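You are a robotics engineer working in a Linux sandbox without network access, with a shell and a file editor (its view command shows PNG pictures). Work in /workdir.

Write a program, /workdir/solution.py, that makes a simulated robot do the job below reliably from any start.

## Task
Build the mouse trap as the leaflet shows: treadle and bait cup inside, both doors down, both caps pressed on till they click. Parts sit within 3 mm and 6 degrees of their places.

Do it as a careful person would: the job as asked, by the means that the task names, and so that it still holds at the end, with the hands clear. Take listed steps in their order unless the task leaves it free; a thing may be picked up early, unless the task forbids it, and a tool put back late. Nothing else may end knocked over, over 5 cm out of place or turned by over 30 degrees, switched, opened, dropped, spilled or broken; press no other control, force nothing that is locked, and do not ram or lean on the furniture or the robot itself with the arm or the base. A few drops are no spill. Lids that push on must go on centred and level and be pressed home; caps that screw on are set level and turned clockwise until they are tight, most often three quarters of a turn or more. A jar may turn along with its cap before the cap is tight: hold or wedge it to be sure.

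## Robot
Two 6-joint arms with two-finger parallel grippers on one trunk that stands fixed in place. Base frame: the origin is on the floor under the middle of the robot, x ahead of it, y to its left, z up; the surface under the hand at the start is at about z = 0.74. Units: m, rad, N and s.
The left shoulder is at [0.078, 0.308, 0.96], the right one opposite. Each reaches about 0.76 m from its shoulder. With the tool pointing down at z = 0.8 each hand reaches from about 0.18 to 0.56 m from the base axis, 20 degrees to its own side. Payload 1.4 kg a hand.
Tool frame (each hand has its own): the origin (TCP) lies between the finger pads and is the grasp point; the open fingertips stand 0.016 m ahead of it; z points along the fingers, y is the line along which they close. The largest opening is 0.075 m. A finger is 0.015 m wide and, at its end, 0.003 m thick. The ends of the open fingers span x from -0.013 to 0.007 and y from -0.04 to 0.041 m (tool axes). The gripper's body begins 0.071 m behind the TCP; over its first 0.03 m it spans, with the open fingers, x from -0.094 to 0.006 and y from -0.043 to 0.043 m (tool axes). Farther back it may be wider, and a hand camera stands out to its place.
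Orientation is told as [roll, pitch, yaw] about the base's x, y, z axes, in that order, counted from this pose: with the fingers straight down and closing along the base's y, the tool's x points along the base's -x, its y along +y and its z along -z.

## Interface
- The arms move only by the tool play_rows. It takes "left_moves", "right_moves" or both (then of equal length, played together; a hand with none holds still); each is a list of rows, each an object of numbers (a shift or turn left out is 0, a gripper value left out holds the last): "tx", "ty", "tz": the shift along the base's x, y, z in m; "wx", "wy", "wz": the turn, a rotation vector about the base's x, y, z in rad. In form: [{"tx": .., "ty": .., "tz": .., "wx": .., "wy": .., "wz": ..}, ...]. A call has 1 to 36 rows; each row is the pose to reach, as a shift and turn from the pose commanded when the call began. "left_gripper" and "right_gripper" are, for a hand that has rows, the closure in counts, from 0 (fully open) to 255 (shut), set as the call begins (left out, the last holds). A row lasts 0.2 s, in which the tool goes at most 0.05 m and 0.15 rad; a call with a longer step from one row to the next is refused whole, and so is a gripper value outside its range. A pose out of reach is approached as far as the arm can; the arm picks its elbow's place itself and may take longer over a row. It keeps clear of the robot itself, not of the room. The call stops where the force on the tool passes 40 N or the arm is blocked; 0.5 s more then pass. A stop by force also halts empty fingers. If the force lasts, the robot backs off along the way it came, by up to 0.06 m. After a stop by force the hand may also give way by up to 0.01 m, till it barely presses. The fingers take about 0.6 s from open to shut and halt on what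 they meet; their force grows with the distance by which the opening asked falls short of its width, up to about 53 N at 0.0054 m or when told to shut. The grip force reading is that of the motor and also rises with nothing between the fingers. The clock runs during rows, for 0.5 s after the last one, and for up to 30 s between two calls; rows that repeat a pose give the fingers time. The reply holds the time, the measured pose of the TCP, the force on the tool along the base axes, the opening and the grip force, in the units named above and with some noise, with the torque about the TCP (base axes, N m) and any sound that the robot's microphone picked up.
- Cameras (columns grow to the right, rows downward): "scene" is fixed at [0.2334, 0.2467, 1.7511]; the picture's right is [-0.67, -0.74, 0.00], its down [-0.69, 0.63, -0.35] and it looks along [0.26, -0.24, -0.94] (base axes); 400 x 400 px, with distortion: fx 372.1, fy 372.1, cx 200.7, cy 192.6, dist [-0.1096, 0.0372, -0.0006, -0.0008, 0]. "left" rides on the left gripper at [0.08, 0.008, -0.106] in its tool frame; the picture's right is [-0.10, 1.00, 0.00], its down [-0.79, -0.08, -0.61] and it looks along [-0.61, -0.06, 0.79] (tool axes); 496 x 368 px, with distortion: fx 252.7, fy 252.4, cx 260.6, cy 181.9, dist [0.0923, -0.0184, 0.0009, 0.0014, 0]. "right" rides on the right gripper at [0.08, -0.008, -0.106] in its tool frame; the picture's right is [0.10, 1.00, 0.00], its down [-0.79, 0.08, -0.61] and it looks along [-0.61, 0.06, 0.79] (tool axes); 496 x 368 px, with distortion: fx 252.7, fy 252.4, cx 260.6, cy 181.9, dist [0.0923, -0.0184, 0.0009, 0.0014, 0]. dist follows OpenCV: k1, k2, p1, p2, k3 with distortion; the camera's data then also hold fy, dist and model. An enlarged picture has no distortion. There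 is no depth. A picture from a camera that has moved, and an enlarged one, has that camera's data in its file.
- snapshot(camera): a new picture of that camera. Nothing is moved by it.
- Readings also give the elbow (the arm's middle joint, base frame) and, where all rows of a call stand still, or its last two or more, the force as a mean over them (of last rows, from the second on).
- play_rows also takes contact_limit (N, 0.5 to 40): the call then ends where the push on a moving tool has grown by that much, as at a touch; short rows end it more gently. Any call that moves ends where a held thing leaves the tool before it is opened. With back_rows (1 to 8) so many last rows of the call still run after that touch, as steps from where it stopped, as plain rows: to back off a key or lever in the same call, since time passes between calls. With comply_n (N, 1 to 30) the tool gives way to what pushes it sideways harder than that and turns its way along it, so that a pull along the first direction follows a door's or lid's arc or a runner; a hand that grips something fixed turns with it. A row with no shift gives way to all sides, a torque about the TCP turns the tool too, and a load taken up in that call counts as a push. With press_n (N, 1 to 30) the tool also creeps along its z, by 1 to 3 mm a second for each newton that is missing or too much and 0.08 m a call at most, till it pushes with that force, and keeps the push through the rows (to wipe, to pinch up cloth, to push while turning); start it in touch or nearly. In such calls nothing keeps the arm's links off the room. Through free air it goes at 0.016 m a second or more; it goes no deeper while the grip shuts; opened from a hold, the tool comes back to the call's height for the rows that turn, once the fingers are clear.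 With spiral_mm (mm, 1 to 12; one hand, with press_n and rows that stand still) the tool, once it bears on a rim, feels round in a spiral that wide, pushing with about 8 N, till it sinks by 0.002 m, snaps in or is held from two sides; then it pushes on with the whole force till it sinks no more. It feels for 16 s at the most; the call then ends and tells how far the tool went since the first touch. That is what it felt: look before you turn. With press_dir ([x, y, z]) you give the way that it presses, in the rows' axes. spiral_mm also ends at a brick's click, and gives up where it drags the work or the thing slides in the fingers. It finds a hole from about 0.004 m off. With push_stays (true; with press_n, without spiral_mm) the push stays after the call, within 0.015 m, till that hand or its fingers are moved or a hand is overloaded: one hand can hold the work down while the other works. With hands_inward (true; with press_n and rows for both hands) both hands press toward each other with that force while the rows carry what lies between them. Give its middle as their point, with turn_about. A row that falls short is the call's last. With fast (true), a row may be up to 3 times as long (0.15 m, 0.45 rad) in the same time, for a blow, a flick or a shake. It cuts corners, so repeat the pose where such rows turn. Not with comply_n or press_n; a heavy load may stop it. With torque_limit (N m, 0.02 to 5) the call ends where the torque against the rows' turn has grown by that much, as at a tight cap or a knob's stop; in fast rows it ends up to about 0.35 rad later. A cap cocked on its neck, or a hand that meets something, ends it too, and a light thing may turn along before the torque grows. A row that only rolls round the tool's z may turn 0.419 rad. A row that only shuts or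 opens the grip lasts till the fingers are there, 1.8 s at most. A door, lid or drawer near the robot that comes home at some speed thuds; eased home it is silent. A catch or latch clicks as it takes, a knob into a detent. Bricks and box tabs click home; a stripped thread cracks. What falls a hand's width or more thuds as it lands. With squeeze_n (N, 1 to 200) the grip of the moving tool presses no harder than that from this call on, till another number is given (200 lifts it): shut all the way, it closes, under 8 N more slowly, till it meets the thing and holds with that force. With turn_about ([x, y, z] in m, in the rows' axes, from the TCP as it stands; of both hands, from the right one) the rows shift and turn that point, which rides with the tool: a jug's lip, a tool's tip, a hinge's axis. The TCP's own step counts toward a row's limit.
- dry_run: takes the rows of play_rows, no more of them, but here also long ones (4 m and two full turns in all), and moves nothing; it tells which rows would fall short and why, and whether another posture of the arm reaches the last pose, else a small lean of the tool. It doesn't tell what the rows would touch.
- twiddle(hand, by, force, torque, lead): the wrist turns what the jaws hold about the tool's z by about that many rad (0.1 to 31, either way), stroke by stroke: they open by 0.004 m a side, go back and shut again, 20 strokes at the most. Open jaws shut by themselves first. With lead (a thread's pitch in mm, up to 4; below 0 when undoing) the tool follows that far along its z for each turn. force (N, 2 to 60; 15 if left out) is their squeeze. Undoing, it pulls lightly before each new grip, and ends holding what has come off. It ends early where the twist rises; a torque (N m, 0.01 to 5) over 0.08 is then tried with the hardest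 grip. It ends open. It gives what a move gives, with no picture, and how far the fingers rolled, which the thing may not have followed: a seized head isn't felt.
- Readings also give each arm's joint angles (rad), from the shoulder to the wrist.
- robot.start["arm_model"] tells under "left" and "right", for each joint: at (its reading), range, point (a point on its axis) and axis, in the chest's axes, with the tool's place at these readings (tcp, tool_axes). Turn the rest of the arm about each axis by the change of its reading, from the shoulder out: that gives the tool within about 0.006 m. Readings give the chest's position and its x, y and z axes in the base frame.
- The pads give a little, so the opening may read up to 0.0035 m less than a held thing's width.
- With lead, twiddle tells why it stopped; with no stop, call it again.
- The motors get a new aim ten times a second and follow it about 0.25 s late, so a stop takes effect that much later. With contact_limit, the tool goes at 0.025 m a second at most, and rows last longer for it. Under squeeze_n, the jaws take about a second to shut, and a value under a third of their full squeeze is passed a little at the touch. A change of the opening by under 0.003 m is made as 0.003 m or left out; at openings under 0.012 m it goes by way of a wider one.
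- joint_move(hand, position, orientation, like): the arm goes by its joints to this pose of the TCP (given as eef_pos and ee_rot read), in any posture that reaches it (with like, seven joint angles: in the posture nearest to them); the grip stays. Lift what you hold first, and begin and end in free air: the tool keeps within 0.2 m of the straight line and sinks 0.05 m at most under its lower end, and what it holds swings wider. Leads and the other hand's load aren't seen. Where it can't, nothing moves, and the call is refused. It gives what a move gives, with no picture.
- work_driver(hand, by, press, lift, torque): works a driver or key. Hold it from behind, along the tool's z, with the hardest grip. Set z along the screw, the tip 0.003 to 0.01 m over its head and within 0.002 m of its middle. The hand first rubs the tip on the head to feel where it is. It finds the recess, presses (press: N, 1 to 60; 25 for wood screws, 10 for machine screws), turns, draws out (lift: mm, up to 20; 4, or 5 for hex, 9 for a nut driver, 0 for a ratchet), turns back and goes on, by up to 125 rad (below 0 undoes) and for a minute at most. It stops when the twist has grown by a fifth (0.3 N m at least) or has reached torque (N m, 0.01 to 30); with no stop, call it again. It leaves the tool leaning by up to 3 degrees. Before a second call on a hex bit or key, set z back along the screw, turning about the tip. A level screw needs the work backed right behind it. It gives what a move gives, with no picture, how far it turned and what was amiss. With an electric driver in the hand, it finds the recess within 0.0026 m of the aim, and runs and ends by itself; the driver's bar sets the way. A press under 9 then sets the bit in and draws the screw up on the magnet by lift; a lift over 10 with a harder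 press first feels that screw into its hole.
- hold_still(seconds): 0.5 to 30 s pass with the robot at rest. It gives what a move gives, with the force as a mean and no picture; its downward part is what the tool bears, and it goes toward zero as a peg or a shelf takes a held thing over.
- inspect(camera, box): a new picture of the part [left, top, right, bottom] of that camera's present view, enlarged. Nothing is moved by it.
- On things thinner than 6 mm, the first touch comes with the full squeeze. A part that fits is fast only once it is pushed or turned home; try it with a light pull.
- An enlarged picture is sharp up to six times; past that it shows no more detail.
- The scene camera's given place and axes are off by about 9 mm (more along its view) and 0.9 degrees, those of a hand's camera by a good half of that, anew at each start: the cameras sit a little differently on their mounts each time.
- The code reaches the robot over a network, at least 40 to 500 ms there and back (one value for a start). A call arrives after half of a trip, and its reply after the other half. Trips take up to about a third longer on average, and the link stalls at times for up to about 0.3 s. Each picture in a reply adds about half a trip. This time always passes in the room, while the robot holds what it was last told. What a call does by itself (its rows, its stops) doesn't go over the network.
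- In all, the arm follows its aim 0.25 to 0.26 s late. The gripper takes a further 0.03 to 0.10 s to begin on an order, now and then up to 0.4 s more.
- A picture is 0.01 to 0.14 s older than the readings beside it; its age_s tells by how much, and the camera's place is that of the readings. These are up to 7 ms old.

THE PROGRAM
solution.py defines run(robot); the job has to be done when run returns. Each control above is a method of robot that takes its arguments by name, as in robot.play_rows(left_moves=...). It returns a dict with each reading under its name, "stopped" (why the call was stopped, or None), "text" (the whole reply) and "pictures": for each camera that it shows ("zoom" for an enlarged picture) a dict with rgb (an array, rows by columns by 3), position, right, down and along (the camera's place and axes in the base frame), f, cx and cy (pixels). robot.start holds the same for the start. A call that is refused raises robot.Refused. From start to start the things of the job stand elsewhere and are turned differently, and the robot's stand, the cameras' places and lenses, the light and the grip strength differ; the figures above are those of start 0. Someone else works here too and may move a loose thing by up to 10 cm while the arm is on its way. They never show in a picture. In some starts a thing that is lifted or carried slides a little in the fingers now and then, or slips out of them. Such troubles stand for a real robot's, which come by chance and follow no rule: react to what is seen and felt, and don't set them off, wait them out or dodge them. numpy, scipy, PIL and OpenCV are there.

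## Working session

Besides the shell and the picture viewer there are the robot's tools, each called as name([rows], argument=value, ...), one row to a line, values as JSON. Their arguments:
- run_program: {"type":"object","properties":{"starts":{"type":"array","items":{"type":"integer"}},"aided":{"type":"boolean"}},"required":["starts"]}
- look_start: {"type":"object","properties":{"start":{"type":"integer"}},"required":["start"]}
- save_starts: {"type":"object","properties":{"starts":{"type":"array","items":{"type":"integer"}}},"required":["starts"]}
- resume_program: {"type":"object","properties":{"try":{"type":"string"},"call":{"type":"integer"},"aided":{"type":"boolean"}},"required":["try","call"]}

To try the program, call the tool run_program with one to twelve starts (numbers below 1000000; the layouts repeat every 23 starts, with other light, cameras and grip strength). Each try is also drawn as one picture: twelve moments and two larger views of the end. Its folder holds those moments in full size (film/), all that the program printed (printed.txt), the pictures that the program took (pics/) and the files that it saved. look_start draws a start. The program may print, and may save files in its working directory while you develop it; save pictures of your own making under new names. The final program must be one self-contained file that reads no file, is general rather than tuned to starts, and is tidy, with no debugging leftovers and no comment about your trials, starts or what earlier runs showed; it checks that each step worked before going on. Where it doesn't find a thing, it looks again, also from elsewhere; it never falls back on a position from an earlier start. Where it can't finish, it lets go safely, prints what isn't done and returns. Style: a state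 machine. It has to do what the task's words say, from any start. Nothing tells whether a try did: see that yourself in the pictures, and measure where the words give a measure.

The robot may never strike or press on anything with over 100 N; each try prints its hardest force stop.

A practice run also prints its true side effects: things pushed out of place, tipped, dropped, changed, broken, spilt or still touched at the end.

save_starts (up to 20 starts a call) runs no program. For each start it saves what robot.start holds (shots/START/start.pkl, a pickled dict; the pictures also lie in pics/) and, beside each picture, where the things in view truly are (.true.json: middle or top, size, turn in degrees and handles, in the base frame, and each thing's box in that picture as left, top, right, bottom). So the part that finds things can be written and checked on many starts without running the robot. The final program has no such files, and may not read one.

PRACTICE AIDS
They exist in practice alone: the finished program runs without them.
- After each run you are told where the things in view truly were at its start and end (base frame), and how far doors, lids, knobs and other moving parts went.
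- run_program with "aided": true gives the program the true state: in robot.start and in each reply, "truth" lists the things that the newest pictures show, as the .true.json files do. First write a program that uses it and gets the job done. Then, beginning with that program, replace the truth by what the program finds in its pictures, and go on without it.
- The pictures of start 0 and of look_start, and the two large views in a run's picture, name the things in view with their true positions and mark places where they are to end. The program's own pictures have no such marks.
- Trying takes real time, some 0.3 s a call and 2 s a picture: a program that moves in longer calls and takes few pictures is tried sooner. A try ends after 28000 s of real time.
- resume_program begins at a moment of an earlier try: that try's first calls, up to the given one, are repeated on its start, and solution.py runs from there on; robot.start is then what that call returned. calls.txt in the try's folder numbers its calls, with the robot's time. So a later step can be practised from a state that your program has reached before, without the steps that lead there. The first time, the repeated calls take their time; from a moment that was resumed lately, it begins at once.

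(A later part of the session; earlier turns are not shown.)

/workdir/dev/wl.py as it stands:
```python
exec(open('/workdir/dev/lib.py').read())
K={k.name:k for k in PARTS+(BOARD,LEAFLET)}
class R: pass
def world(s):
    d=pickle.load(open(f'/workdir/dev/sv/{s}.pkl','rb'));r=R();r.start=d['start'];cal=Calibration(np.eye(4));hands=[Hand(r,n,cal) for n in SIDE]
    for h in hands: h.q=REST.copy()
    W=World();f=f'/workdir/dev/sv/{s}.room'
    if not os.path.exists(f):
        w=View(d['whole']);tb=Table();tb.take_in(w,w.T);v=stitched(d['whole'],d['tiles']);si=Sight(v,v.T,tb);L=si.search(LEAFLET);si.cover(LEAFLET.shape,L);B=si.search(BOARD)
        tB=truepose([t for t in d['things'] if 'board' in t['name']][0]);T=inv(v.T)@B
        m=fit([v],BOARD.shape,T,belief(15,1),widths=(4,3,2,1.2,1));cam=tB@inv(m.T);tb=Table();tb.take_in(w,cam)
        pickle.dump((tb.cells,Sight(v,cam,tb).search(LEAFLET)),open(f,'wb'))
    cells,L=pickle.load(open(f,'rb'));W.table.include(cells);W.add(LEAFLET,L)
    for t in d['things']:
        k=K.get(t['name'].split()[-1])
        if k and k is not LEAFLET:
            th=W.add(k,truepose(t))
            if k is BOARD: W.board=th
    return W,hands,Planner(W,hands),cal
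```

```bash
cd /workdir; cat src/e_kinds.py src/g_world.py
```

```text
# ---------------------------------------------------------------- the things of the job

LEANS = (-36, -15, 0, 12, 24, 36, 46, 54, 62)
HALF_TURN, UNHOOKED = turn(2, np.pi), 3


class Grip:
    """A way to hold a spot of that width. G is the tool's pose in the thing's frame; cost tells how awkward it is.

    after is the grip that it becomes when the closing fingers turn the thing into line with them.
    """

    def __init__(self, G, width, cost=0.0, after=None):
        self.G, self.width, self.cost, self.after = G, width, cost, after or self


def grips(point, yaws, width, cost=0.0, leans=LEANS):
    """Grips from above. point is (x, y, height of the fingertips); lengths in mm, angles in degrees."""
    found = []
    for yaw in yaws:
        for lean in leans:
            G = tool_pose(np.array(point) * MM, yaw * DEG, lean * DEG) @ inv(PAD)
            tips = apply(G, gripper_shape(0).corners[0])[:, 2].min()
            found.append(Grip(shift(z=point[2] * MM - tips) @ G, width * MM, cost + ((lean - 8) / 40) ** 2))
    return found


def skewed(straight, tilts=(), twists=(), follows=1.0):
    """These grips and, for more reach, the same tilted sideways or twisted about the upright by so many degrees.

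    The closing fingers take the thing along by all of a twist, and by the share follows of a tilt.
    """
    found = list(straight)
    for grip in straight:
        frame = flat(*(grip.G @ PAD)[:3, 3], np.arctan2(-grip.G[0, 1], grip.G[1, 1]))
        for (axis, angle), sign in product([(0, tilt) for tilt in tilts] + [(2, twist) for twist in twists], (-1, 1)):
            G, left = (frame @ turn(axis, share * sign * angle * DEG) @ inv(frame) @ grip.G for share in (1, 1 - follows))
            after = grip if axis or follows == 1 else Grip(left, grip.width + 3 * MM) if follows else None
            found.append(Grip(G, grip.width, grip.cost + 0.8 + angle / 30, after))
    return found


def pinched(kind, T):
    """Grips from above on a fallen thing, each across an axis that is about level."""
    up, found = T[2, :3], []
    for point, axis, width in kind.pinches:
        axis = unit(np.cross(Z, up)) if kind.round and axis is Y and abs(up[2]) < 0.97 else axis
        for y in (axis, -axis) if abs(axis @ up) < 0.6 else ():
            x = unit(np.cross(y, up))
            for lean in (-36, -31, -24, -12, 5, 24, 36, 43, 49):
                G = pose(np.c_[x, y, np.cross(x, y)], np.array(point) * MM) @ tool_pose((0, 0, 0), 0, lean * DEG) @ inv(PAD)
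                sunk = max(TABLE_Z + 1.5 * MM - lowest(gripper_shape((width + 20) * MM, False), T @ G), 0)
                if sunk < 8 * MM:
                    found.append(Grip(shift(*sunk * up) @ G, width * MM, 80 * sunk + 2 * (axis @ up) ** 2))
    return found


def fingertip(tool):
    """The lowest corner of the shut fingers' ends."""
    return min(apply(tool, np.vstack(gripper_shape(0).corners[0:8:4])), key=lambda corner: corner[2])


def touches(kind, T):
    """Grips of no width, to drag a thing: the shut fingertips are hooked over its far edge, or only set on its top."""
    found = []

    def free(point):
        return kind.shape.distance(apply(inv(T), [point]))[0] > 2.5 * MM

    for top in apply(T, np.array(kind.tops) * MM) + kind.round * kind.shape.high[0] * Z:
        hooked = free(top)
        for yaw, lean, roll in product(range(-160, 161, 20), (0, 20, 40, 55, 66), (-85, -45, 0, 45, 85)):
            tool = tool_pose((0, 0, 0), yaw * DEG, lean * DEG) @ turn(2, roll * DEG)
            if ((lean or not roll) and lean - abs(roll) / 3 < 42 and free(top + 4 * MM * Z)
                    and not (hooked and (lean > 60 or free(top - 0.012 * tool[:3, 2] * [1, 1, 0])))):
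                cost = lean / 60 + abs(roll) / 150 + UNHOOKED * (not hooked)
                found.append(Grip(inv(T) @ shift(*(top - fingertip(tool))) @ tool, 0, cost))
    return found


@lru_cache(maxsize=None)
def snug(shape, grip, way):
    """The least opening at which the gripper comes off a thing that it holds by this grip, going that way."""
    poses = [shift(*np.multiply(way, distance)) @ grip.G for distance in (0, 0.007, 0.016)]
    for opening in np.arange(grip.width + 2 * MM, OPEN, 3 * MM) if grip.width else [0]:
        if all(apart(gripper_shape(opening), G, shape, np.eye(4), -0.5 * MM) for G in poses):
            return opening - 2 * MM
    return np.inf


class Look:
    """Redness, blueness and lightness against the table's, their spread, and the solids that have this colour.

    A highlight takes the colour up to the share gloss of the way to white.
    """

    def __init__(self, colour, spread, gloss=0.0, solids=slice(None)):
        self.colour, self.spread, self.gloss, self.solids = np.float32(colour), np.float32(spread), gloss, solids


class Kind:
    """A sort of thing. It is the same folds times in a turn, and its origin rests that many mm above the table.

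    holds are its grips when it stands. pinches, each a point, an axis and a width in mm, serve when it has fallen.
    tops are spots by which it can be dragged; a round thing has its middle there.
    """

    def __init__(self, name, shape, folds=1, look=None, holds=(), pinches=(), tops=(), rest=0.0, squeeze=200, berth=4.0):
        self.name, self.shape, self.folds, self.look = name, shape, folds, look
        self.grips, self.pinches, self.tops = holds, pinches, tops
        self.rest, self.squeeze, self.berth = TABLE_Z + rest * MM, squeeze, berth * MM
        self.turns, self.round = turn(2, np.arange(folds) * 2 * np.pi / folds), folds > 2
        self.patch = shape.corners[look.solids] if look else None

    def stands(self, T):
        return T[2, 2] > 0.985 and abs(T[2, 3] - self.rest) < 5 * MM

    def levelled(self, T):
        return flat(*T[:2, 3], self.rest, yaw_of(T))

    def at_rest(self, T):
        """A measured pose without the errors that the table rules out."""
        if self.stands(T):
            return self.levelled(T)
        return laid(self.shape, T) if lowest(self.shape, T) < TABLE_Z + 3 * MM else T

    def like(self, T, other):
        """Pose T in the like turn that is nearest to another pose."""
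        return min(T @ self.turns, key=lambda turned: gap(turned, other)[1])


FRAME = Kind("robot's frame", frame_shape(), berth=11)
RACK = Kind("door rack", rack_shape())
LEAFLET = Kind("leaflet", leaflet_shape(), 1, Look((-0.2, 0.22, 0.6), (0.06, 0.1, 0.25), 0, slice(1)), berth=15)
BOARD = Kind("board", board_shape(), 1, Look((-0.08, -0.03, 0.44), (0.06, 0.09, 0.15), 0.5, slice(1)),
             [grip for y in (-POST_Y, POST_Y) for grip in grips((0, y, 42), range(0, 360, 30), 6, 0, (5, 30, 50))],
             rest=BOARD_TOP, berth=2.5)
DOOR = Kind("door", door_shape(), 2, Look((0.72, 0.1, -0.15), (0.2, 0.2, 0.35), 0.4, slice(1, 2)),
            grips((0, 0, 86), [90], 12, 0.9) + grips((0, 0, 89.7), [0], 39.2),
            [((0, 0, 99), Y, 39.2), ((0, 0, 76), Y, 62), ((0, 0, 50), Y, 62)],
            list(product((-1, 1), (-18, 18), (15, 65))), rest=6)
GUIDE = Kind("guide", guide_shape(), 2, Look((-0.8, -0.13, -0.5), (0.13, 0.15, 0.3), 0.8),
             skewed(grips((0, 0, 57), [90], 16) + grips((0, -22, 57), [90], 16, 0.5, LEANS[-3:]), [12], [25, 40]),
             [((0, -31.3, 40), Y, 10.2), ((0, 31.3, 40), Y, 10.2), ((0, 0, 68), X, 16)],
             list(product((-8, 8), (-22, 22), [68])))
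TREADLE = Kind("treadle", treadle_shape(), 1, Look((-0.09, -0.7, 0.3), (0.1, 0.22, 0.3), 0.4, slice(2)),
               skewed(grips((1, 0, 10), [0, 180], 4) + grips((1, 0, 17), [0, 180], 4, 0.3, LEANS[-3:]), [], [25])
               + grips((1, 0, 10), [90, 270], 22, 0.3) + grips((1, 0, 17), [90, 270], 22, 0.6, LEANS[-3:]),
               [((0, 0, 4.7), X, 52), ((0, 0, 4.7), Y, 38)])
CUP = Kind("cup", cup_shape(), 24, Look((-0.5, 0.7, -0.4), (0.16, 0.18, 0.35), 0.4),
           grips((0, 0, 10), [0], 24), [((0, 0, 14), Y, 24), ((0, 0, 12), Z, 24)], [(0, 0, 12)], squeeze=20)
TUNNEL = Kind("tunnel", tunnel_shape(), 2, Look((-0.19, 0.19, 0.04), (0.07, 0.08, 0.2), 0.3),
              skewed([grip for x in (-52, -35, -18, 18, 35) for grip in grips((x, 0, 36), [0], 56, (x / 60) ** 2)],
                     [9, 17], follows=0.5),
              [((x, 0, 35), Y, 56) for x in (-50, 0, 50)],
              [(a * x, b * y, TUNNEL_TOP) for x, y in ((50, 36), (40, 19)) for a in (-1, 1) for b in (-1, 1)])
HANDLE = Kind("handle", handle_shape(), 2, Look((-0.25, 0.26, 0.25), (0.07, 0.09, 0.25), 1, slice(1)),
              skewed(grips((0, 0, 21), [90], 12.9), [20, 35, 50], [25], follows=0) + grips((0, 0, 13), [0], 47.9, 0.6),
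              [((0, 0, 22), Y, 47.9), ((0, 0, 32), Z, 12.9)])
CAP = Kind("cap", cap_shape(), 24, Look((-0.17, 0.19, -0.8), (0.08, 0.1, 0.3), 0.3),
           grips((0, 0, 2.5), [0], 15), [((0, 0, 11), Y, 15), ((0, 0, 5), Y, 15), ((0, 0, 8), Z, 16)], [(0, 0, 8)])
PARTS = DOOR, GUIDE, TREADLE, CUP, TUNNEL, HANDLE, CAP


class Seat:
    """A part's place on the board, in mm. The part is lined up gate mm above it, just clear of what it meets."""

    def __init__(self, kind, place, gate):
        self.kind, self.T, self.gate = kind, shift(*np.array(place) * MM), gate * MM

    def takes(self, local):
        """Whether a part at this pose on the board sits in the seat."""
        middle = shift(*self.kind.shape.points.mean(0))
        distance, angle = gap(local @ middle, self.kind.like(self.T, local) @ middle)
        return distance < 3 * MM and (np.arccos(min(local[2, 2], 1)) if self.kind.round else angle) < 5 * DEG


LEAFLET_STEPS = ([Seat(TREADLE, (FORK_X - AXLE_X, 0, 0), 12.5), Seat(CUP, (RING_X, 0, 0), 10.5)]
                 + [Seat(GUIDE, (x, 0, 0), 14.5) for x in (-GUIDE_X, GUIDE_X)]
                 + [Seat(TUNNEL, (0, 0, 0), GUIDE_TOP + 3.5)]
                 + [Seat(DOOR, (x, 0, 0), GUIDE_TOP + 3.5) for x in (-GUIDE_X, GUIDE_X)]
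                 + [Seat(HANDLE, (0, 0, TUNNEL_TOP), POST_TOP - TUNNEL_TOP + 3.5)]
                 + [Seat(CAP, (0, y, TUNNEL_TOP + PLATE_TOP), 13.5) for y in (-POST_Y, POST_Y)])
TRAP = Kind("trap", joined([(BOARD.shape, np.eye(4))] + [(seat.kind.shape, seat.T) for seat in LEAFLET_STEPS]), berth=8)


class Thing:
    """A thing at world pose T. stand is the rack that holds it, and quality tells how well it last fitted."""

    def __init__(self, kind, T):
        self.kind, self.shape, self.T, self.stand, self.quality = kind, kind.shape, T, None, 0.0

    def fallen(self):
        return self.T[2, 2] < 0.87


# ---------------------------------------------------------------- what stands where

SAFE_Z = TABLE_Z + 0.11
TUCKED = np.array([0, -0.15, 1.75, 1.2, 0, 0])
BARE_HAND = [(gripper_shape(OPEN), np.eye(4))]


def resting(heading):
    return np.r_[heading, REST[1:]]


def clears_table(gripper, T):
    """Whether the fingers are above the table, and the camera well above it."""
    return lowest(gripper, T) > TABLE_Z + MM and apply(T, gripper.corners[-1])[:, 2].min() > TABLE_Z + 0.008


def arms_apart(name, q, other, other_q):
    distances = np.linalg.norm(balls(name, q)[..., None, :] - balls(other, other_q), axis=-1)
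    return (distances - RADII - RADII[:, None]).min() > 0.025


class World:
    """The table and all that is known to stand on it.

    built maps each filled seat to its part's pose on the board, whose shape takes the part in. lost are parts that
    may have fallen, at their last known poses. missed are sightings that proved false, and ghosts did so twice.
    """

    def __init__(self):
        self.table, self.frame, self.board = Table(), Thing(FRAME, np.eye(4)), None
        self.things, self.built, self.lost, self.missed, self.ghosts = [self.frame], {}, [], [], []

    def of(self, *kinds):
        return [thing for thing in self.things if thing.kind in kinds]

    def near(self, T):
        return [part for part in self.of(*PARTS) if np.linalg.norm(part.T[:2, 3] - T[:2, 3]) < 0.16]

    def open_seats(self):
        return [seat for seat in LEAFLET_STEPS if seat not in self.built]

    def missing(self):
        """The kinds of the parts that are still needed and not found, once for each part."""
        wanted = [seat.kind for seat in self.open_seats()]
        return [kind for kind in PARTS for _ in range(wanted.count(kind) - len(self.of(kind)))]

    def add(self, kind, T):
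        thing = Thing(kind, T)
        self.things.append(thing)
        if kind is DOOR and kind.stands(T):
            thing.stand = self.add(RACK, T)
        if kind in PARTS:
            self.table.include(T[:2, 3] + 0.08 * unit(T[:2, 3]))
        return thing

    def move(self, thing, T):
        for one in filter(None, (thing, thing.stand)):
            one.T = T

    def forget(self, thing):
        self.things = [one for one in self.things if one not in (thing, thing.stand)]

    def lose(self, thing):
        self.forget(thing)
        self.lost.append(thing)

    def miss(self, thing):
        """Takes in that a part is not where it was seen."""
        if not thing.kind.stands(thing.T):
            return self.lose(thing)
        self.forget(thing)
        again = any(one.kind is thing.kind and gap(one.T, thing.T)[0] < 0.015 for one in self.missed)
        (self.ghosts if again else self.missed).append(thing)

    def assembly(self, without=None):
        parts = [(seat.kind.shape, T) for seat, T in self.built.items() if seat is not without]
        return joined([(BOARD.shape, np.eye(4))] + parts)

    def build_in(self, seat, local):
        self.built[seat] = seat.kind.like(seat.T, local)
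        self.board.shape = self.assembly()

    def reopen(self, seat):
        self.lose(Thing(seat.kind, self.board.T @ self.built.pop(seat)))
        self.board.shape = self.assembly()

    def in_way(self, name, q, bodies, skip=(), margin=0.0, wall=0.02):
        """The things that the arm at q comes too near to. bodies are (shape, pose in the tool frame), gripper first.

        The table and the walls count as the robot's frame, which cannot be moved either.
        """
        tool, centres, radii = forward(name, q), balls(name, q)[:ARM_BALLS], RADII[:ARM_BALLS] + margin
        bodies = [(shape, tool @ at) for shape, at in bodies]
        corners = np.vstack([apply(T, shape.hull) for shape, T in bodies])
        if (corners[:, 2].min() < TABLE_Z + margin or apply(tool, bodies[0][0].corners[-1])[:, 2].min() < TABLE_Z + 0.008
                or self.table.inside(corners)[1].min() < wall + margin or (self.table.inside(centres)[1] < radii).any()):
            return [self.frame]
        things = [thing for thing in self.things if thing not in skip]
        middles = np.array([thing.T[:3, :3] @ thing.shape.middle + thing.T[:3, 3] for thing in things])[:, None]
        reach = np.array([thing.shape.size / 2 + thing.kind.berth + margin for thing in things])
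        by_hand = np.linalg.norm(middles - corners, axis=2).min(1) < reach + 0.05
        by_arm = (np.linalg.norm(middles - centres, axis=2) - radii).min(1) < reach
        return [thing for thing, hand_near, arm_near in zip(things, by_hand, by_arm) if (
            hand_near and any(not apart(shape, T, thing.shape, thing.T, margin + thing.kind.berth) for shape, T in bodies)
            or arm_near and thing is not self.frame and (thing.shape.distance(apply(inv(thing.T), centres)) < radii).any())]

    def parking(self, name):
        """The posture in which an arm waits: drawn in, and turned as far outward as the walls allow."""
        postures = map(resting, np.linspace(-0.7, 0.5, 7))
        return next((q for q in postures if not self.in_way(name, q, BARE_HAND, margin=0.025)), resting(0))

    def route(self, hand, start, goal, other):
        """Joint angles to pass on a clear way from start to goal, or None."""
        name, bodies = hand.name, hand.bodies()
        skip, floor = [hand.load], SAFE_Z + 0.04 if self.missing() else SAFE_Z - 0.025
        ends = forward(name, np.array([start, goal]))
        floor = min([floor] + [lowest(shape, T @ at) - 0.005 for shape, at in bodies for T in ends])
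        close = set(self.in_way(name, start, bodies, skip))

        def clear(q, margin):
            T = forward(name, q)
            gone, left = np.linalg.norm(T[:3, 3] - ends[:, :3, 3], axis=1)
            hit = set(self.in_way(name, q, bodies, skip, min(margin, 0.2 * min(gone, left) - 0.003), 0.012))
            return (min(lowest(shape, T @ at) for shape, at in bodies) > floor
                    and arms_apart(name, q, other.name, other.joints()) and not (hit - close if gone < 0.06 else hit))

        raised = [inverse(name, shift(z=z) @ ends) for z in (0.025, 0.06)]
        tucked = [[q + share * (TUCKED - q) * [0, 1, 1, 1, 0, 0] for q in (start, goal)] for share in (0.1, 0.2, 0.4, 0.7, 1)]
        ways = [[*via, goal] for via in [[]] + [via for via in raised if hand.allows(via).all()] + tucked]
        for margin in 0.016, 0.002:
            for way in ways:
                if all(clear(q, margin) for a, b in zip([start] + way, way)
                       for q in np.linspace(a, b, int((np.abs(b - a) * [2, 2, 2, 1, 1, 0.6]).max() / 0.1) + 2)[1:]):
                    return way
        return None

    def lowered(self, hand, way):
        """The same way with the load only just above what stands under it, so that it cannot fall far."""
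        tools, bodies = forward(hand.name, np.array(hand.steps(way, 0.02, hand.joints()))), hand.bodies()
        floors = tools[:, 2, 3].copy()
        for k, T in enumerate(tools[1:-1], 1):
            for q in inverse(hand.name, np.array([shift(z=-depth) @ T for depth in np.arange(0.01, 0.2, 0.01)])):
                if not hand.allows(q) or self.in_way(hand.name, q, bodies, [hand.load], 0.014):
                    break
                floors[k] -= 0.01
        rows = np.arange(len(tools))
        ramps = floors - 0.02 * np.maximum(np.abs(rows[:, None] - rows) - 1, 0)
        tools[:, 2, 3] = np.minimum(tools[:, 2, 3], ramps.max(1))
        return inverse(hand.name, tools)

    def on_board(self, thing):
        return not apart(thing.shape, thing.T, TRAP.shape, self.board.T, 2 * MM)

    def room(self, shape, poses, others):
        """How far a shape at each of these poses stays from the others and from the table's edges, seen from above."""
        cell, corner = 0.004, np.array([-0.1, -1.0])
        cells = np.dstack(np.mgrid[:325, :500]) * cell + corner
        free = np.uint8(np.minimum(*self.table.inside(cells)) > 0.01)
        for other in others:
            for corners in other.shape.corners:
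                ij = np.int32(np.rint((apply(other.T, corners)[:, :2] - corner) / cell))
                cv2.fillConvexPoly(free, cv2.convexHull(ij[:, ::-1].copy()), 0)
        distance = cv2.distanceTransform(free, cv2.DIST_L2, 5) * cell
        counts = ((shape.high - shape.low) / 0.02).astype(int) + 2
        points = np.stack(np.meshgrid(*map(np.linspace, shape.low, shape.high, counts))).reshape(3, -1)
        ij = np.rint((poses[:, :2, :3] @ points + poses[:, :2, 3:] - corner[:, None]) / cell).astype(int)
        return distance[ij[:, 0].clip(0, 324), ij[:, 1].clip(0, 499)].min(1)
```

```bash
cd /workdir; cat src/f_find.py; cat dev/t12.py
```

```text
# ---------------------------------------------------------------- finding things

GOOD_FIT = 0.45
FINE, COARSE = (5, 3.5, 2.5, 1.5, 1), (12, 10, 8, 6, 4, 2.5, 1.5, 1)
WOOD_SPREAD, WHITE = np.float32([0.06, 0.065, 0.28]), np.float32([-0.24, 0.27, 0.75])


def commonest_brown(colours):
    colours = colours[::len(colours) // 4000 + 1]
    trials = colours[::len(colours) // 80 + 1]
    alike = np.linalg.norm((trials[:, None] - colours) / WOOD_SPREAD, axis=2) < 1.2
    best = np.argmax(alike.sum(1) * np.clip(trials[:, 0] / 0.15, 0.05, 1))
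    return np.median(colours[np.linalg.norm((colours - trials[best]) / WOOD_SPREAD, axis=1) < 2], axis=0)


class Table:
    """The rectangle round all of the table top that was seen. Its own x points away from the robot."""

    def __init__(self):
        self.start_anew()

    def start_anew(self):
        self.cells = np.zeros((0, 2), np.float32)

    def take_in(self, view, camera):
        x, y = np.mgrid[0:1.2:0.005, -1:1:0.005]
        points = apply(inv(camera), np.dstack([x, y, np.full(x.shape, TABLE_Z)]))
        uv = view.pixels(points)
        colours, seen = sample(view.tints(1.0), uv), view.shows(uv) & (points[..., 2] > 0)
        wood = commonest_brown(colours[seen & (x > 0.25) & (np.hypot(x, y) < 0.8)])
        top = np.uint8(seen & (np.linalg.norm((colours - wood) / WOOD_SPREAD, axis=2) < 2.8))
        top = cv2.morphologyEx(top, cv2.MORPH_OPEN, np.ones((7, 7)))
        _, labels, stats, _ = cv2.connectedComponentsWithStats(cv2.dilate(top, np.ones((9, 9))))
        self.include(np.dstack([x, y])[(labels == 1 + np.argmax(stats[1:, 4])) & (top > 0)])

    def include(self, cells):
        self.cells = cv2.convexHull(np.float32(np.vstack([self.cells, cells])))[:, 0]
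        yaws = np.arange(-90, 90) * DEG
        spans = np.ptp(self.cells @ [np.cos(yaws), np.sin(yaws)], axis=0)
        self.T = turn(2, yaws[np.argmin(spans * np.roll(spans, 90) + 0.01 * spans)])
        self.low, self.high = (self.cells @ self.T[:2, :2]).min(0), (self.cells @ self.T[:2, :2]).max(0)

    def inside(self, points):
        """How far points lie within the front edge, and within the other three, where walls stand."""
        u, v = np.moveaxis(points[..., :2] @ self.T[:2, :2], -1, 0)
        return u - self.low[0], np.minimum(self.high[0] - u, np.minimum(v - self.low[1], self.high[1] - v))


def on_table(T, mm, degrees, slack=1.5):
    """Prior for a thing at world pose T that may be elsewhere on the table, but hardly above it or tilted."""
    upright = carried(pose(T[:3, :3]))
    return upright.T @ belief((mm, mm, slack), (0.4 * slack, 0.4 * slack, degrees)) @ upright


def loose(kind, T, mm, degrees):
    """Prior for a loose part that was last seen at world pose T."""
    spin = 0.5 if kind.round else degrees
    return on_table(T, mm, spin) if kind.stands(T) else belief(0.6 * mm, (degrees, degrees, spin))


class Sight:
    """A view of the table from a camera whose pose is known, to be searched for things.

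    The known things are left out of the search. The bases are searched, but not taken for the table.
    """

    def __init__(self, view, camera, table, known=(), bases=()):
        self.view, self.camera, self.back, self.table = view, camera, inv(camera), table
        self.covered, self.screens, self.maps = view.blind.copy(), [], {}
        for thing in known:
            self.cover(thing.shape, thing.T)
        uv = np.dstack(np.meshgrid(*(np.arange(0, n, 4) for n in view.size)))
        ground = self.ground(uv, TABLE_Z)
        taken = sum((silhouette(view, base.shape.corners, self.back @ base.T) for base in bases), self.covered)
        top = (np.minimum(*table.inside(ground)) > 0) & (taken[::4, ::4] == 0)
        self.wood = commonest_brown(view.tints(1.0)[::4, ::4][top]) if top.sum() > 50 else None
        self.scale = view.f / np.median(apply(self.back, ground[top])[:, 2]) if top.any() else view.f
        over = [np.minimum(*table.inside(self.ground(uv, TABLE_Z + z))) > -0.02 for z in (0, 0.09)]
        self.over = cv2.resize(np.uint8(over[0] | over[1]), view.size.tolist(), interpolation=cv2.INTER_NEAREST)

    def ground(self, uv, z):
        """Where the rays of these pixels come down to height z."""
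        rays = self.view.rays(uv) @ self.camera[:3, :3].T
        return self.camera[:3, 3] + rays * (z - self.camera[2, 3]) / np.minimum(rays[..., 2:], -1e-3)

    def cover(self, shape, T):
        self.covered |= cv2.dilate(silhouette(self.view, shape.corners, self.back @ T), np.ones((3, 3)))
        self.screens.append((shape, self.back @ T, 0.5 * MM))

    def evidence(self, kind, gloss):
        """For each pixel: near 1 for the kind's colour, near -1 for the table's, 0 where something covers it."""
        if (kind, gloss) not in self.maps:
            colours = self.view.tints(round(2.5 * MM * self.scale) + 1 if kind is TUNNEL else 1.0) - self.wood
            off, shine = ((colour - kind.look.colour) / kind.look.spread for colour in (colours, WHITE))
            if gloss:
                off -= np.clip(cv2.transform(off, shine[None]) / (shine @ shine), 0, gloss)[..., None] * shine
            own, wood = (np.exp(-0.5 * cv2.transform(d * d, np.ones((1, 3)))) for d in (off, colours / WOOD_SPREAD))
            self.maps[kind, gloss] = (own - wood - 0.004) / (own + wood + 0.012) * (kind is LEAFLET or self.over)
        return self.maps[kind, gloss] * (1 - self.covered)

    def shade(self, kind, T, evidence, reach):
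        """Slides the kind's coloured patch over the evidence; returns its best score and the pose there."""
        C = apply(self.back @ T, np.vstack(kind.patch))
        uv = self.view.pixels(C)
        if C[:, 2].min() < 0.03 or np.ptp(uv, axis=0).max() > 2 * self.view.size[0]:
            return 0.0, T
        step = int(np.ptp(uv, axis=0).max() / 60) + 1
        low, size = uv.min(0).astype(int) - 3 * step, (np.ptp(uv, axis=0).astype(int) // step + 7) * step
        reach = (int(reach) // step + 1) * step
        mask, around = (cv2.resize(np.float32(image), None, fx=1 / step, fy=1 / step, interpolation=cv2.INTER_AREA)
                        for image in (silhouette(self.view, kind.patch, self.back @ T, low, size),
                                      window(evidence, low - reach, low + size + reach)))
        rim = cv2.dilate(mask, np.ones((7, 7))) - cv2.dilate(mask, np.ones((3, 3)))
        score = (cv2.matchTemplate(around, mask / (mask.sum() + 1), cv2.TM_CCORR)
                 - cv2.matchTemplate(np.maximum(around, 0), 0.7 * rim / (rim.sum() + 1), cv2.TM_CCORR))
        _, best, _, at = cv2.minMaxLoc(score)
        return best, self.moved(T, apply(self.camera, C.mean(0)), step * np.array(at) - reach)

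    def moved(self, T, point, offset):
        """Pose T slid over the table so that a point of it moves by offset in the picture."""
        return shift(*(self.ground(self.view.pixels(apply(self.back, point)) + offset, point[2]) - point)) @ T

    def spots(self, kind, evidence):
        """Patches of the kind's colour over the table, likeliest first: where they lie and their size in pixels."""
        corners, found = np.vstack(kind.patch), []
        _, _, stats, centres = cv2.connectedComponentsWithStats(cv2.dilate(np.uint8(evidence > 0.4), np.ones((3, 3))))
        for (x, y, w, h, area), centre in zip(stats[1:], centres[1:]):
            if area < 25:
                continue
            place = self.ground(centre, kind.rest + corners[:, 2].mean())
            full = np.sort(np.ptp(corners, axis=0))[1:].prod() * (self.view.f / apply(self.back, place)[2]) ** 2
            if min(self.table.inside(place)) > -0.04 and area > 0.08 * full:
                mass = np.maximum(evidence[y:y + h, x:x + w], 0).sum()
                found.append((min(mass / full, 1) / max(area / full / 3, 1), place, max(w, h)))
        return [spot[1:] for spot in sorted(found, key=lambda spot: -spot[0])[:6]]

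    def judge(self, kind, T, evidence):
        """Lays the kind's edges on the picture near pose T; returns how well edges and colour agree, and the pose."""
        view, shape = self.view, kind.shape
        offset, _ = slide(view, shape, self.back @ T, (3 * MM + 0.04 * shape.size) * self.scale + 2, self.screens, 1.5)
        T = self.moved(T, apply(T, shape.points.mean(0)), offset)
        match = fit([view], shape, self.back @ T, on_table(T, 5, 1 if kind.round else 6), self.screens, (4, 2.5, 1.5))
        T = self.camera @ match.T
        colour = self.shade(kind, T, evidence, 0)[0]
        return (match.quality * min(1, match.count / 12) + 0.5 * colour) * (colour > 0.1), T

    def guesses(self, kind, place, extent, evidence):
        """The poses in which the kind's patch covers a spot best."""
        yaws = [0] if kind.round else np.arange(0, 360 / kind.folds, 10) * DEG
        if kind is LEAFLET:
            yaws = yaw_of(self.table.T) + np.arange(-130, -40, 10) * DEG
        reach, middle = max(extent / 2, 0.3 * kind.shape.size * self.scale), np.vstack(kind.patch).mean(0)
        tried = [self.shade(kind, flat(*place[:2], kind.rest, yaw) @ shift(*-middle[:2]), evidence, reach)
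                 for yaw in yaws]
        scores = np.array([score for score, _ in tried])
        peaks = (scores >= np.maximum(np.roll(scores, 1), np.roll(scores, -1))) & (scores > max(0.08, scores.max() / 2))
        return [self.shade(kind, tried[k][1], evidence, reach / 3)[1] for k in np.argsort(-scores) if peaks[k]][:4]

    def bare(self, thing):
        """Whether the bare table shows where this thing should be."""
        kind = thing.kind
        if self.wood is None or not kind.stands(thing.T):
            return False
        evidence, T = self.evidence(kind, kind.look.gloss), thing.T
        return self.shade(kind, T, evidence, 0)[0] < -0.5 and self.shade(kind, T, evidence, 8 * MM * self.scale)[0] < 0

    def search(self, kind):
        """The pose of the likeliest thing of this kind that is not yet covered, or None."""
        best = 0.76, None
        for gloss in sorted({0, kind.look.gloss}) if self.wood is not None else ():
            evidence = self.evidence(kind, gloss)
            for place, extent in self.spots(kind, evidence):
                judged = [self.judge(kind, T, evidence) for T in self.guesses(kind, place, extent, evidence)]
                best = max([best] + judged, key=lambda one: one[0])
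                if best[0] > 1.0:
                    return best[1]
        return best[1]


def attitudes(kind):
    """Turns in which a fallen thing may lie: on each of the largest faces round it, or leaning in any way."""
    if kind.round:
        ups = turn(1, np.arange(0, 181, 15) * DEG)[:, :3, 2]
    else:
        hull = ConvexHull(kind.shape.hull)
        a, b, c = np.moveaxis(hull.points[hull.simplices], 1, 0)
        height, angle = np.linspace(-0.98, 0.98, 56), np.arange(56) * 2.4
        ups = []
        for up in [Z, *-hull.equations[np.argsort(-np.linalg.norm(np.cross(b - a, c - a), axis=1))[:20], :3],
                   *np.c_[np.cos(angle), np.sin(angle), np.tan(np.arcsin(height))] * np.sqrt(1 - height ** 2)[:, None]]:
            if all((kind.turns[:, :3, :3] @ up @ other).max() < 0.985 for other in ups):
                ups.append(up)
    step = np.clip(0.02 / kind.shape.size, 12 * DEG, 20 * DEG)
    return [turn(2, yaw) @ pose(Rotation.align_vectors([Z], [up])[0].as_matrix())
            for up in ups for yaw in np.arange(0, 2 * np.pi, step)]


class Hunt:
    """Searches several close sights at once for a part that may lie in any way, on the table or on the board."""

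    def __init__(self, kind, sights, things):
        self.kind, self.sights, self.middle = kind, sights, np.vstack(kind.patch).mean(0)
        self.evidence = [(sight.evidence(kind, 0) + sight.evidence(kind, kind.look.gloss)) / 2 for sight in sights]
        self.views = [sight.view.placed(sight.camera) for sight in sights]
        self.screens = [(thing.shape, thing.T, 0.5 * MM) for thing in things]
        self.scale = np.mean([sight.scale for sight in sights])

    def spots(self, near):
        """Points round near at which the kind's colour shows in all sights."""
        grid = np.mgrid[-0.16:0.16:0.004, -0.16:0.16:0.004, 0.004:0.11:0.004].T.reshape(-1, 80, 3) + [*near[:2], TABLE_Z]
        size, votes = np.linalg.norm(np.ptp(np.vstack(self.kind.patch), axis=0)), 0
        for sight, evidence in zip(self.sights, self.evidence):
            uv = sight.view.pixels(apply(sight.back, grid))
            colour = cv2.GaussianBlur(np.maximum(evidence, 0), (0, 0), 0.2 * size * self.scale)
            votes = votes + np.sqrt(sample(colour, uv)) * sight.view.shows(uv)
        while votes.max() > 0.25 * len(self.sights):
            spot = grid.reshape(-1, 3)[np.argmax(votes)]
            votes[np.linalg.norm(grid - spot, axis=2) < 0.6 * size + 0.015] = 0
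            yield spot

    def shaded(self, T, reach):
        """How well the kind's patch can cover its colour within reach of pose T, and the pose at which it does."""
        spot, A, b, total = apply(T, self.middle), 0.02 * np.eye(3), np.zeros(3), 0
        for sight, evidence in zip(self.sights, self.evidence):
            score, moved = sight.shade(self.kind, T, evidence, reach * self.scale)
            point = apply(moved, self.middle)
            ray = unit(point - sight.camera[:3, 3])
            across = max(score, 0) * (np.eye(3) - np.outer(ray, ray))
            A, b, total = A + across, b + across @ (point - spot), total + score
        T = shift(*np.linalg.solve(A, b)) @ T
        return total / len(self.sights), max(T, laid(self.kind.shape, T), key=lambda T: T[2, 3])

    def promise(self, T):
        return np.mean([slide(view, self.kind.shape, T, 4 * MM * self.scale, self.screens, 3.0)[1] for view in self.views])

    def judged(self, T):
        """The merit of the fit that begins at pose T, its quality and its pose."""
        kind, shape = self.kind, self.kind.shape
        prior = belief(8, (15, 15, 0.5 if kind.round else 15))
        for widths in (16, 11, 8), (6, 4, 3):
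            T = fit(self.views, shape, T, prior, self.screens, widths).T
        matches = [fit([view], shape, T, belief(1.2, 1), self.screens, FINE[1:]) for view in self.views]
        count, agree = np.sum([(match.count, match.count * match.quality) for match in matches], axis=0)
        colour = self.shaded(T, 0)[0]
        likely = colour > 0.1 and count > 30 and lowest(shape, T) > TABLE_Z - 4 * MM
        return likely * (agree - 0.35 * count) * (0.5 + colour), agree / max(count, 1), T

    def search(self, near, likely=()):
        """The pose of the part, or None. The likely poses are tried besides those that the colours suggest."""
        best = max([(0, 0, None)] + [self.judged(T) for T in likely], key=lambda one: one[0])
        for _, spot in zip(range(3), self.spots(near)):
            tried = [self.shaded(shift(*spot) @ R @ shift(*-self.middle), 0.25 * self.kind.shape.size)
                     for R in attitudes(self.kind)]
            tried = sorted(tried, key=lambda one: -one[0])[:len(tried) if self.kind is DOOR else 300]
            tried = sorted(tried, key=lambda one: -one[0] - 2 * self.promise(one[1]))[:40]
            best = max([best] + [self.judged(T) for _, T in tried], key=lambda one: one[0])
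            if best[0] > 40 and best[1] > GOOD_FIT + 0.15:
                break
        return best[2] if best[0] > 40 and best[1] > GOOD_FIT + 0.05 else None


def blind_arm(view, camera, name, q):
    """Marks where an arm stands in another camera's view."""
    gripper = silhouette(view, gripper_shape(OPEN).corners, inv(camera) @ forward(name, q))
    view.blind |= cv2.dilate(gripper, np.ones((15, 15)))
    for centre, radius in zip(apply(inv(camera), balls(name, q)), RADII[:ARM_BALLS]):
        if centre[2] > radius:
            size = radius * view.f * np.linalg.norm(centre) / centre[2] ** 2
            cv2.circle(view.blind, np.rint(view.pixels(centre)).astype(int).tolist(), int(size), 1, -1)
# offline planner with drops: t12.py KIND N layouts...
exec(open('/workdir/dev/wl.py').read())
kindname,N=sys.argv[1],int(sys.argv[2]);S=[int(a) for a in sys.argv[3:]] or range(23)
def stable(kind):
    hull=ConvexHull(kind.shape.hull);com=kind.shape.skin.mean(0);out=[]
    eq=np.unique(hull.equations.round(3),axis=0)
    for e in eq:
        foot=com-(e[:3]@com+e[3])*e[:3]
        if (hull.equations[:,:3]@foot+hull.equations[:,3]).max()<3e-4:
            P=kind.shape.hull[np.abs(kind.shape.hull@e[:3]+e[3])<6e-4];P=P-P.mean(0);sv=np.linalg.svd(P)[1] if len(P)>2 else [0,0]
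            if sv[1]/np.sqrt(len(P))>0.0019: out.append(-e[:3])
    return out
def rest_pose(kind,xy,rng,W,up=None):
    ups=[u for u in stable(kind) if u[2]<0.9] if kind is not DOOR else [DOOR_LYING[2,:3]]
    if kind is TUNNEL: ups=[Z]
    if kind is GUIDE: ups=[X]
    up=ups[rng.integers(len(ups))] if up is None else up
    R=turn(2,rng.uniform(0,7))@pose(Rotation.align_vectors([Z],[up])[0].as_matrix())
    for r in np.arange(0,0.2,0.004):
        for a in rng.uniform(0,7,6):
            T=laid(kind.shape,shift(xy[0]+r*np.cos(a),xy[1]+r*np.sin(a))@R@shift(*-kind.shape.middle))
            if all(apart(kind.shape,T,o.shape,o.T,0.5*MM) for o in W.things) and min(v.min() for v in W.table.inside(apply(T,kind.shape.hull)))>0.005 and apart(kind.shape,T,TRAP.shape,W.board.T,0.5*MM): return T
def topple(kind,T):
    if kind is DOOR: return T
    if T[2,2]>0.8: return kind.levelled(T)
    ups=stable(kind);up=max(ups,key=lambda u:u@T[2,:3])
    if kind.round and abs(T[2,2])<0.5: up=unit(T[2,:3]*[1,1,0])
    return laid(kind.shape,T@pose(Rotation.align_vectors([T[2,:3]],[up])[0].as_matrix()))
def step(W,hands,P,cal,drop=None):
    for x in hands: x.q=REST.copy();x.load=None
    mv=P.next_move()
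    if not mv: return None
    a,b=mv
    if b.track:
        out=' DRAG:%s%.0f/%d%s'%(a.hand.name[0],np.arccos(-(a.T@a.grip.G)[2,2])/DEG,len(b.track),b.track[-1][:2,3].round(2))+'r%.0f'%(np.arcsin((a.T@a.grip.G)[2,1])/DEG);a.thing.T=b.T;return out
    th=a.thing;h=a.hand;o=[x for x in hands if x is not h][0];o.q=W.parking(o.name)
    rt='';h.width=a.opening
    if W.route(h,h.joints(),a.way[-1],o) is None: rt+='!a'
    h.q=a.way[-5]-cal.error(h.name,a.way[-5]);h.load=th;h.hold=inv(a.grip.after.G);h.width=a.grip.width
    way=W.route(h,a.way[-1],b.way[-1],o);low=None
    if way is None: rt+='!b'
    else:
        low=forward(h.name,W.lowered(h,[*a.upper,*way,*([] if b.seat else b.way[:-6:-1])]))@h.hold
        if not np.isfinite(low).all(): rt+='!nan'
        if W.table.inside(low[:,:3,3])[0].min()<0.01: rt+='!edge'
        if kindname=='none': rt+='h%.0f'%(np.median([lowest(th.shape,T) for T in low])*1000-740)
    out=' %s:%s%.0f%s%s'%(th.kind.name[:3],h.name[0].upper(),np.arccos(-a.grip.G[2,2])/DEG,'(%.1f,%.1f)'%(a.cost,b.cost) if max(a.cost,b.cost)>2.5 else '',rt)
    th.stand=None
    if drop is not None and th.kind.name==kindname and low is not None:
        W.forget(th);T=rest_pose(th.kind,apply(low[drop.integers(len(low))],th.shape.middle),drop,W);W.add(th.kind,T)
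        return out+' DROP[%.2f %.2f up%s]'%(*T[:2,3],T[2,:3].round(0).astype(int))
    if b.swung: out+='~%.0f'%(np.arccos(-b.swung.grip.G[2,2])/DEG);b=b.onward
    if b.seat: W.forget(th); W.build_in(b.seat,b.local)
    else:
        out+='>'
        if th is W.board: th.T=b.T;P.board_moves+=1
        else: th.T=topple(th.kind,b.T)
    return out
def clone(W,hands):
    V=copy(W);V.things=[copy(t) for t in W.things];V.built=dict(W.built)
    m={id(a):b for a,b in zip(W.things,V.things)}
    for t in V.things: t.stand=t.stand and m[id(t.stand)]
    V.board,V.frame=m[id(W.board)],m[id(W.frame)];return V,Planner(V,hands)
def cached(s):
    f=f'/workdir/dev/sv/{s}.{kindname}.state'
    W,hands,P,cal=world(s)
    if os.path.exists(f):
        things,built=pickle.load(open(f,'rb'));W.things=[W.frame];KK={**K,'door rack':RACK}
        for n,T in things:
            if n!='door rack':
                th=W.add(KK[n],T)
                if n=='board': W.board=th
        for k,T in built: W.build_in(LEAFLET_STEPS[k],T)
        return W,hands,P,cal
    while W.open_seats()[0].kind.name!=kindname:
        if not step(W,hands,P,cal): return None
    pickle.dump(([(t.kind.name,t.T) for t in W.things[1:] if t.kind is not RACK or True],[(LEAFLET_STEPS.index(st),T) for st,T in W.built.items()]),open(f,'wb'))
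    return W,hands,P,cal
if __name__=='__main__':
  for s in S:
    t0=time.time()
    if kindname=='none':
        W,hands,P,cal=world(s);out='';n=0
        while W.open_seats() and n<25:
            r=step(W,hands,P,cal);n+=1
            if not r: out+=' STUCK';break
            out+=r
        print(s,'%.0fs'%(time.time()-t0),out,flush=True);continue
    c=cached(s)
    if not c: print(s,'no start');continue
    W0,hands,P0,cal=c
    for k in range(N):
        t0=time.time();W,P=clone(W0,hands);rng=np.random.default_rng(s*100+k);out='';n=0;dropped=False
        which=k%2 if kindname in('door','guide','cap') else 0;nb=len(W.built)
        while W.open_seats() and W.open_seats()[0].kind.name==kindname:
            r=step(W,hands,P,cal,rng if not dropped and len(W.built)-nb==which else None);n+=1
            if not r or n>9:
                out+=' STUCK';pickle.dump(([(t.kind.name,t.T) for t in W.things[1:]],[(LEAFLET_STEPS.index(st),T) for st,T in W.built.items()]),open(f'/workdir/dev/sv/stuck_{kindname}_{s}_{k}.pkl','wb'));break
            dropped|='DROP' in r;out+=r
        print(s,k,'%.0fs'%(time.time()-t0),out,flush=True)
```

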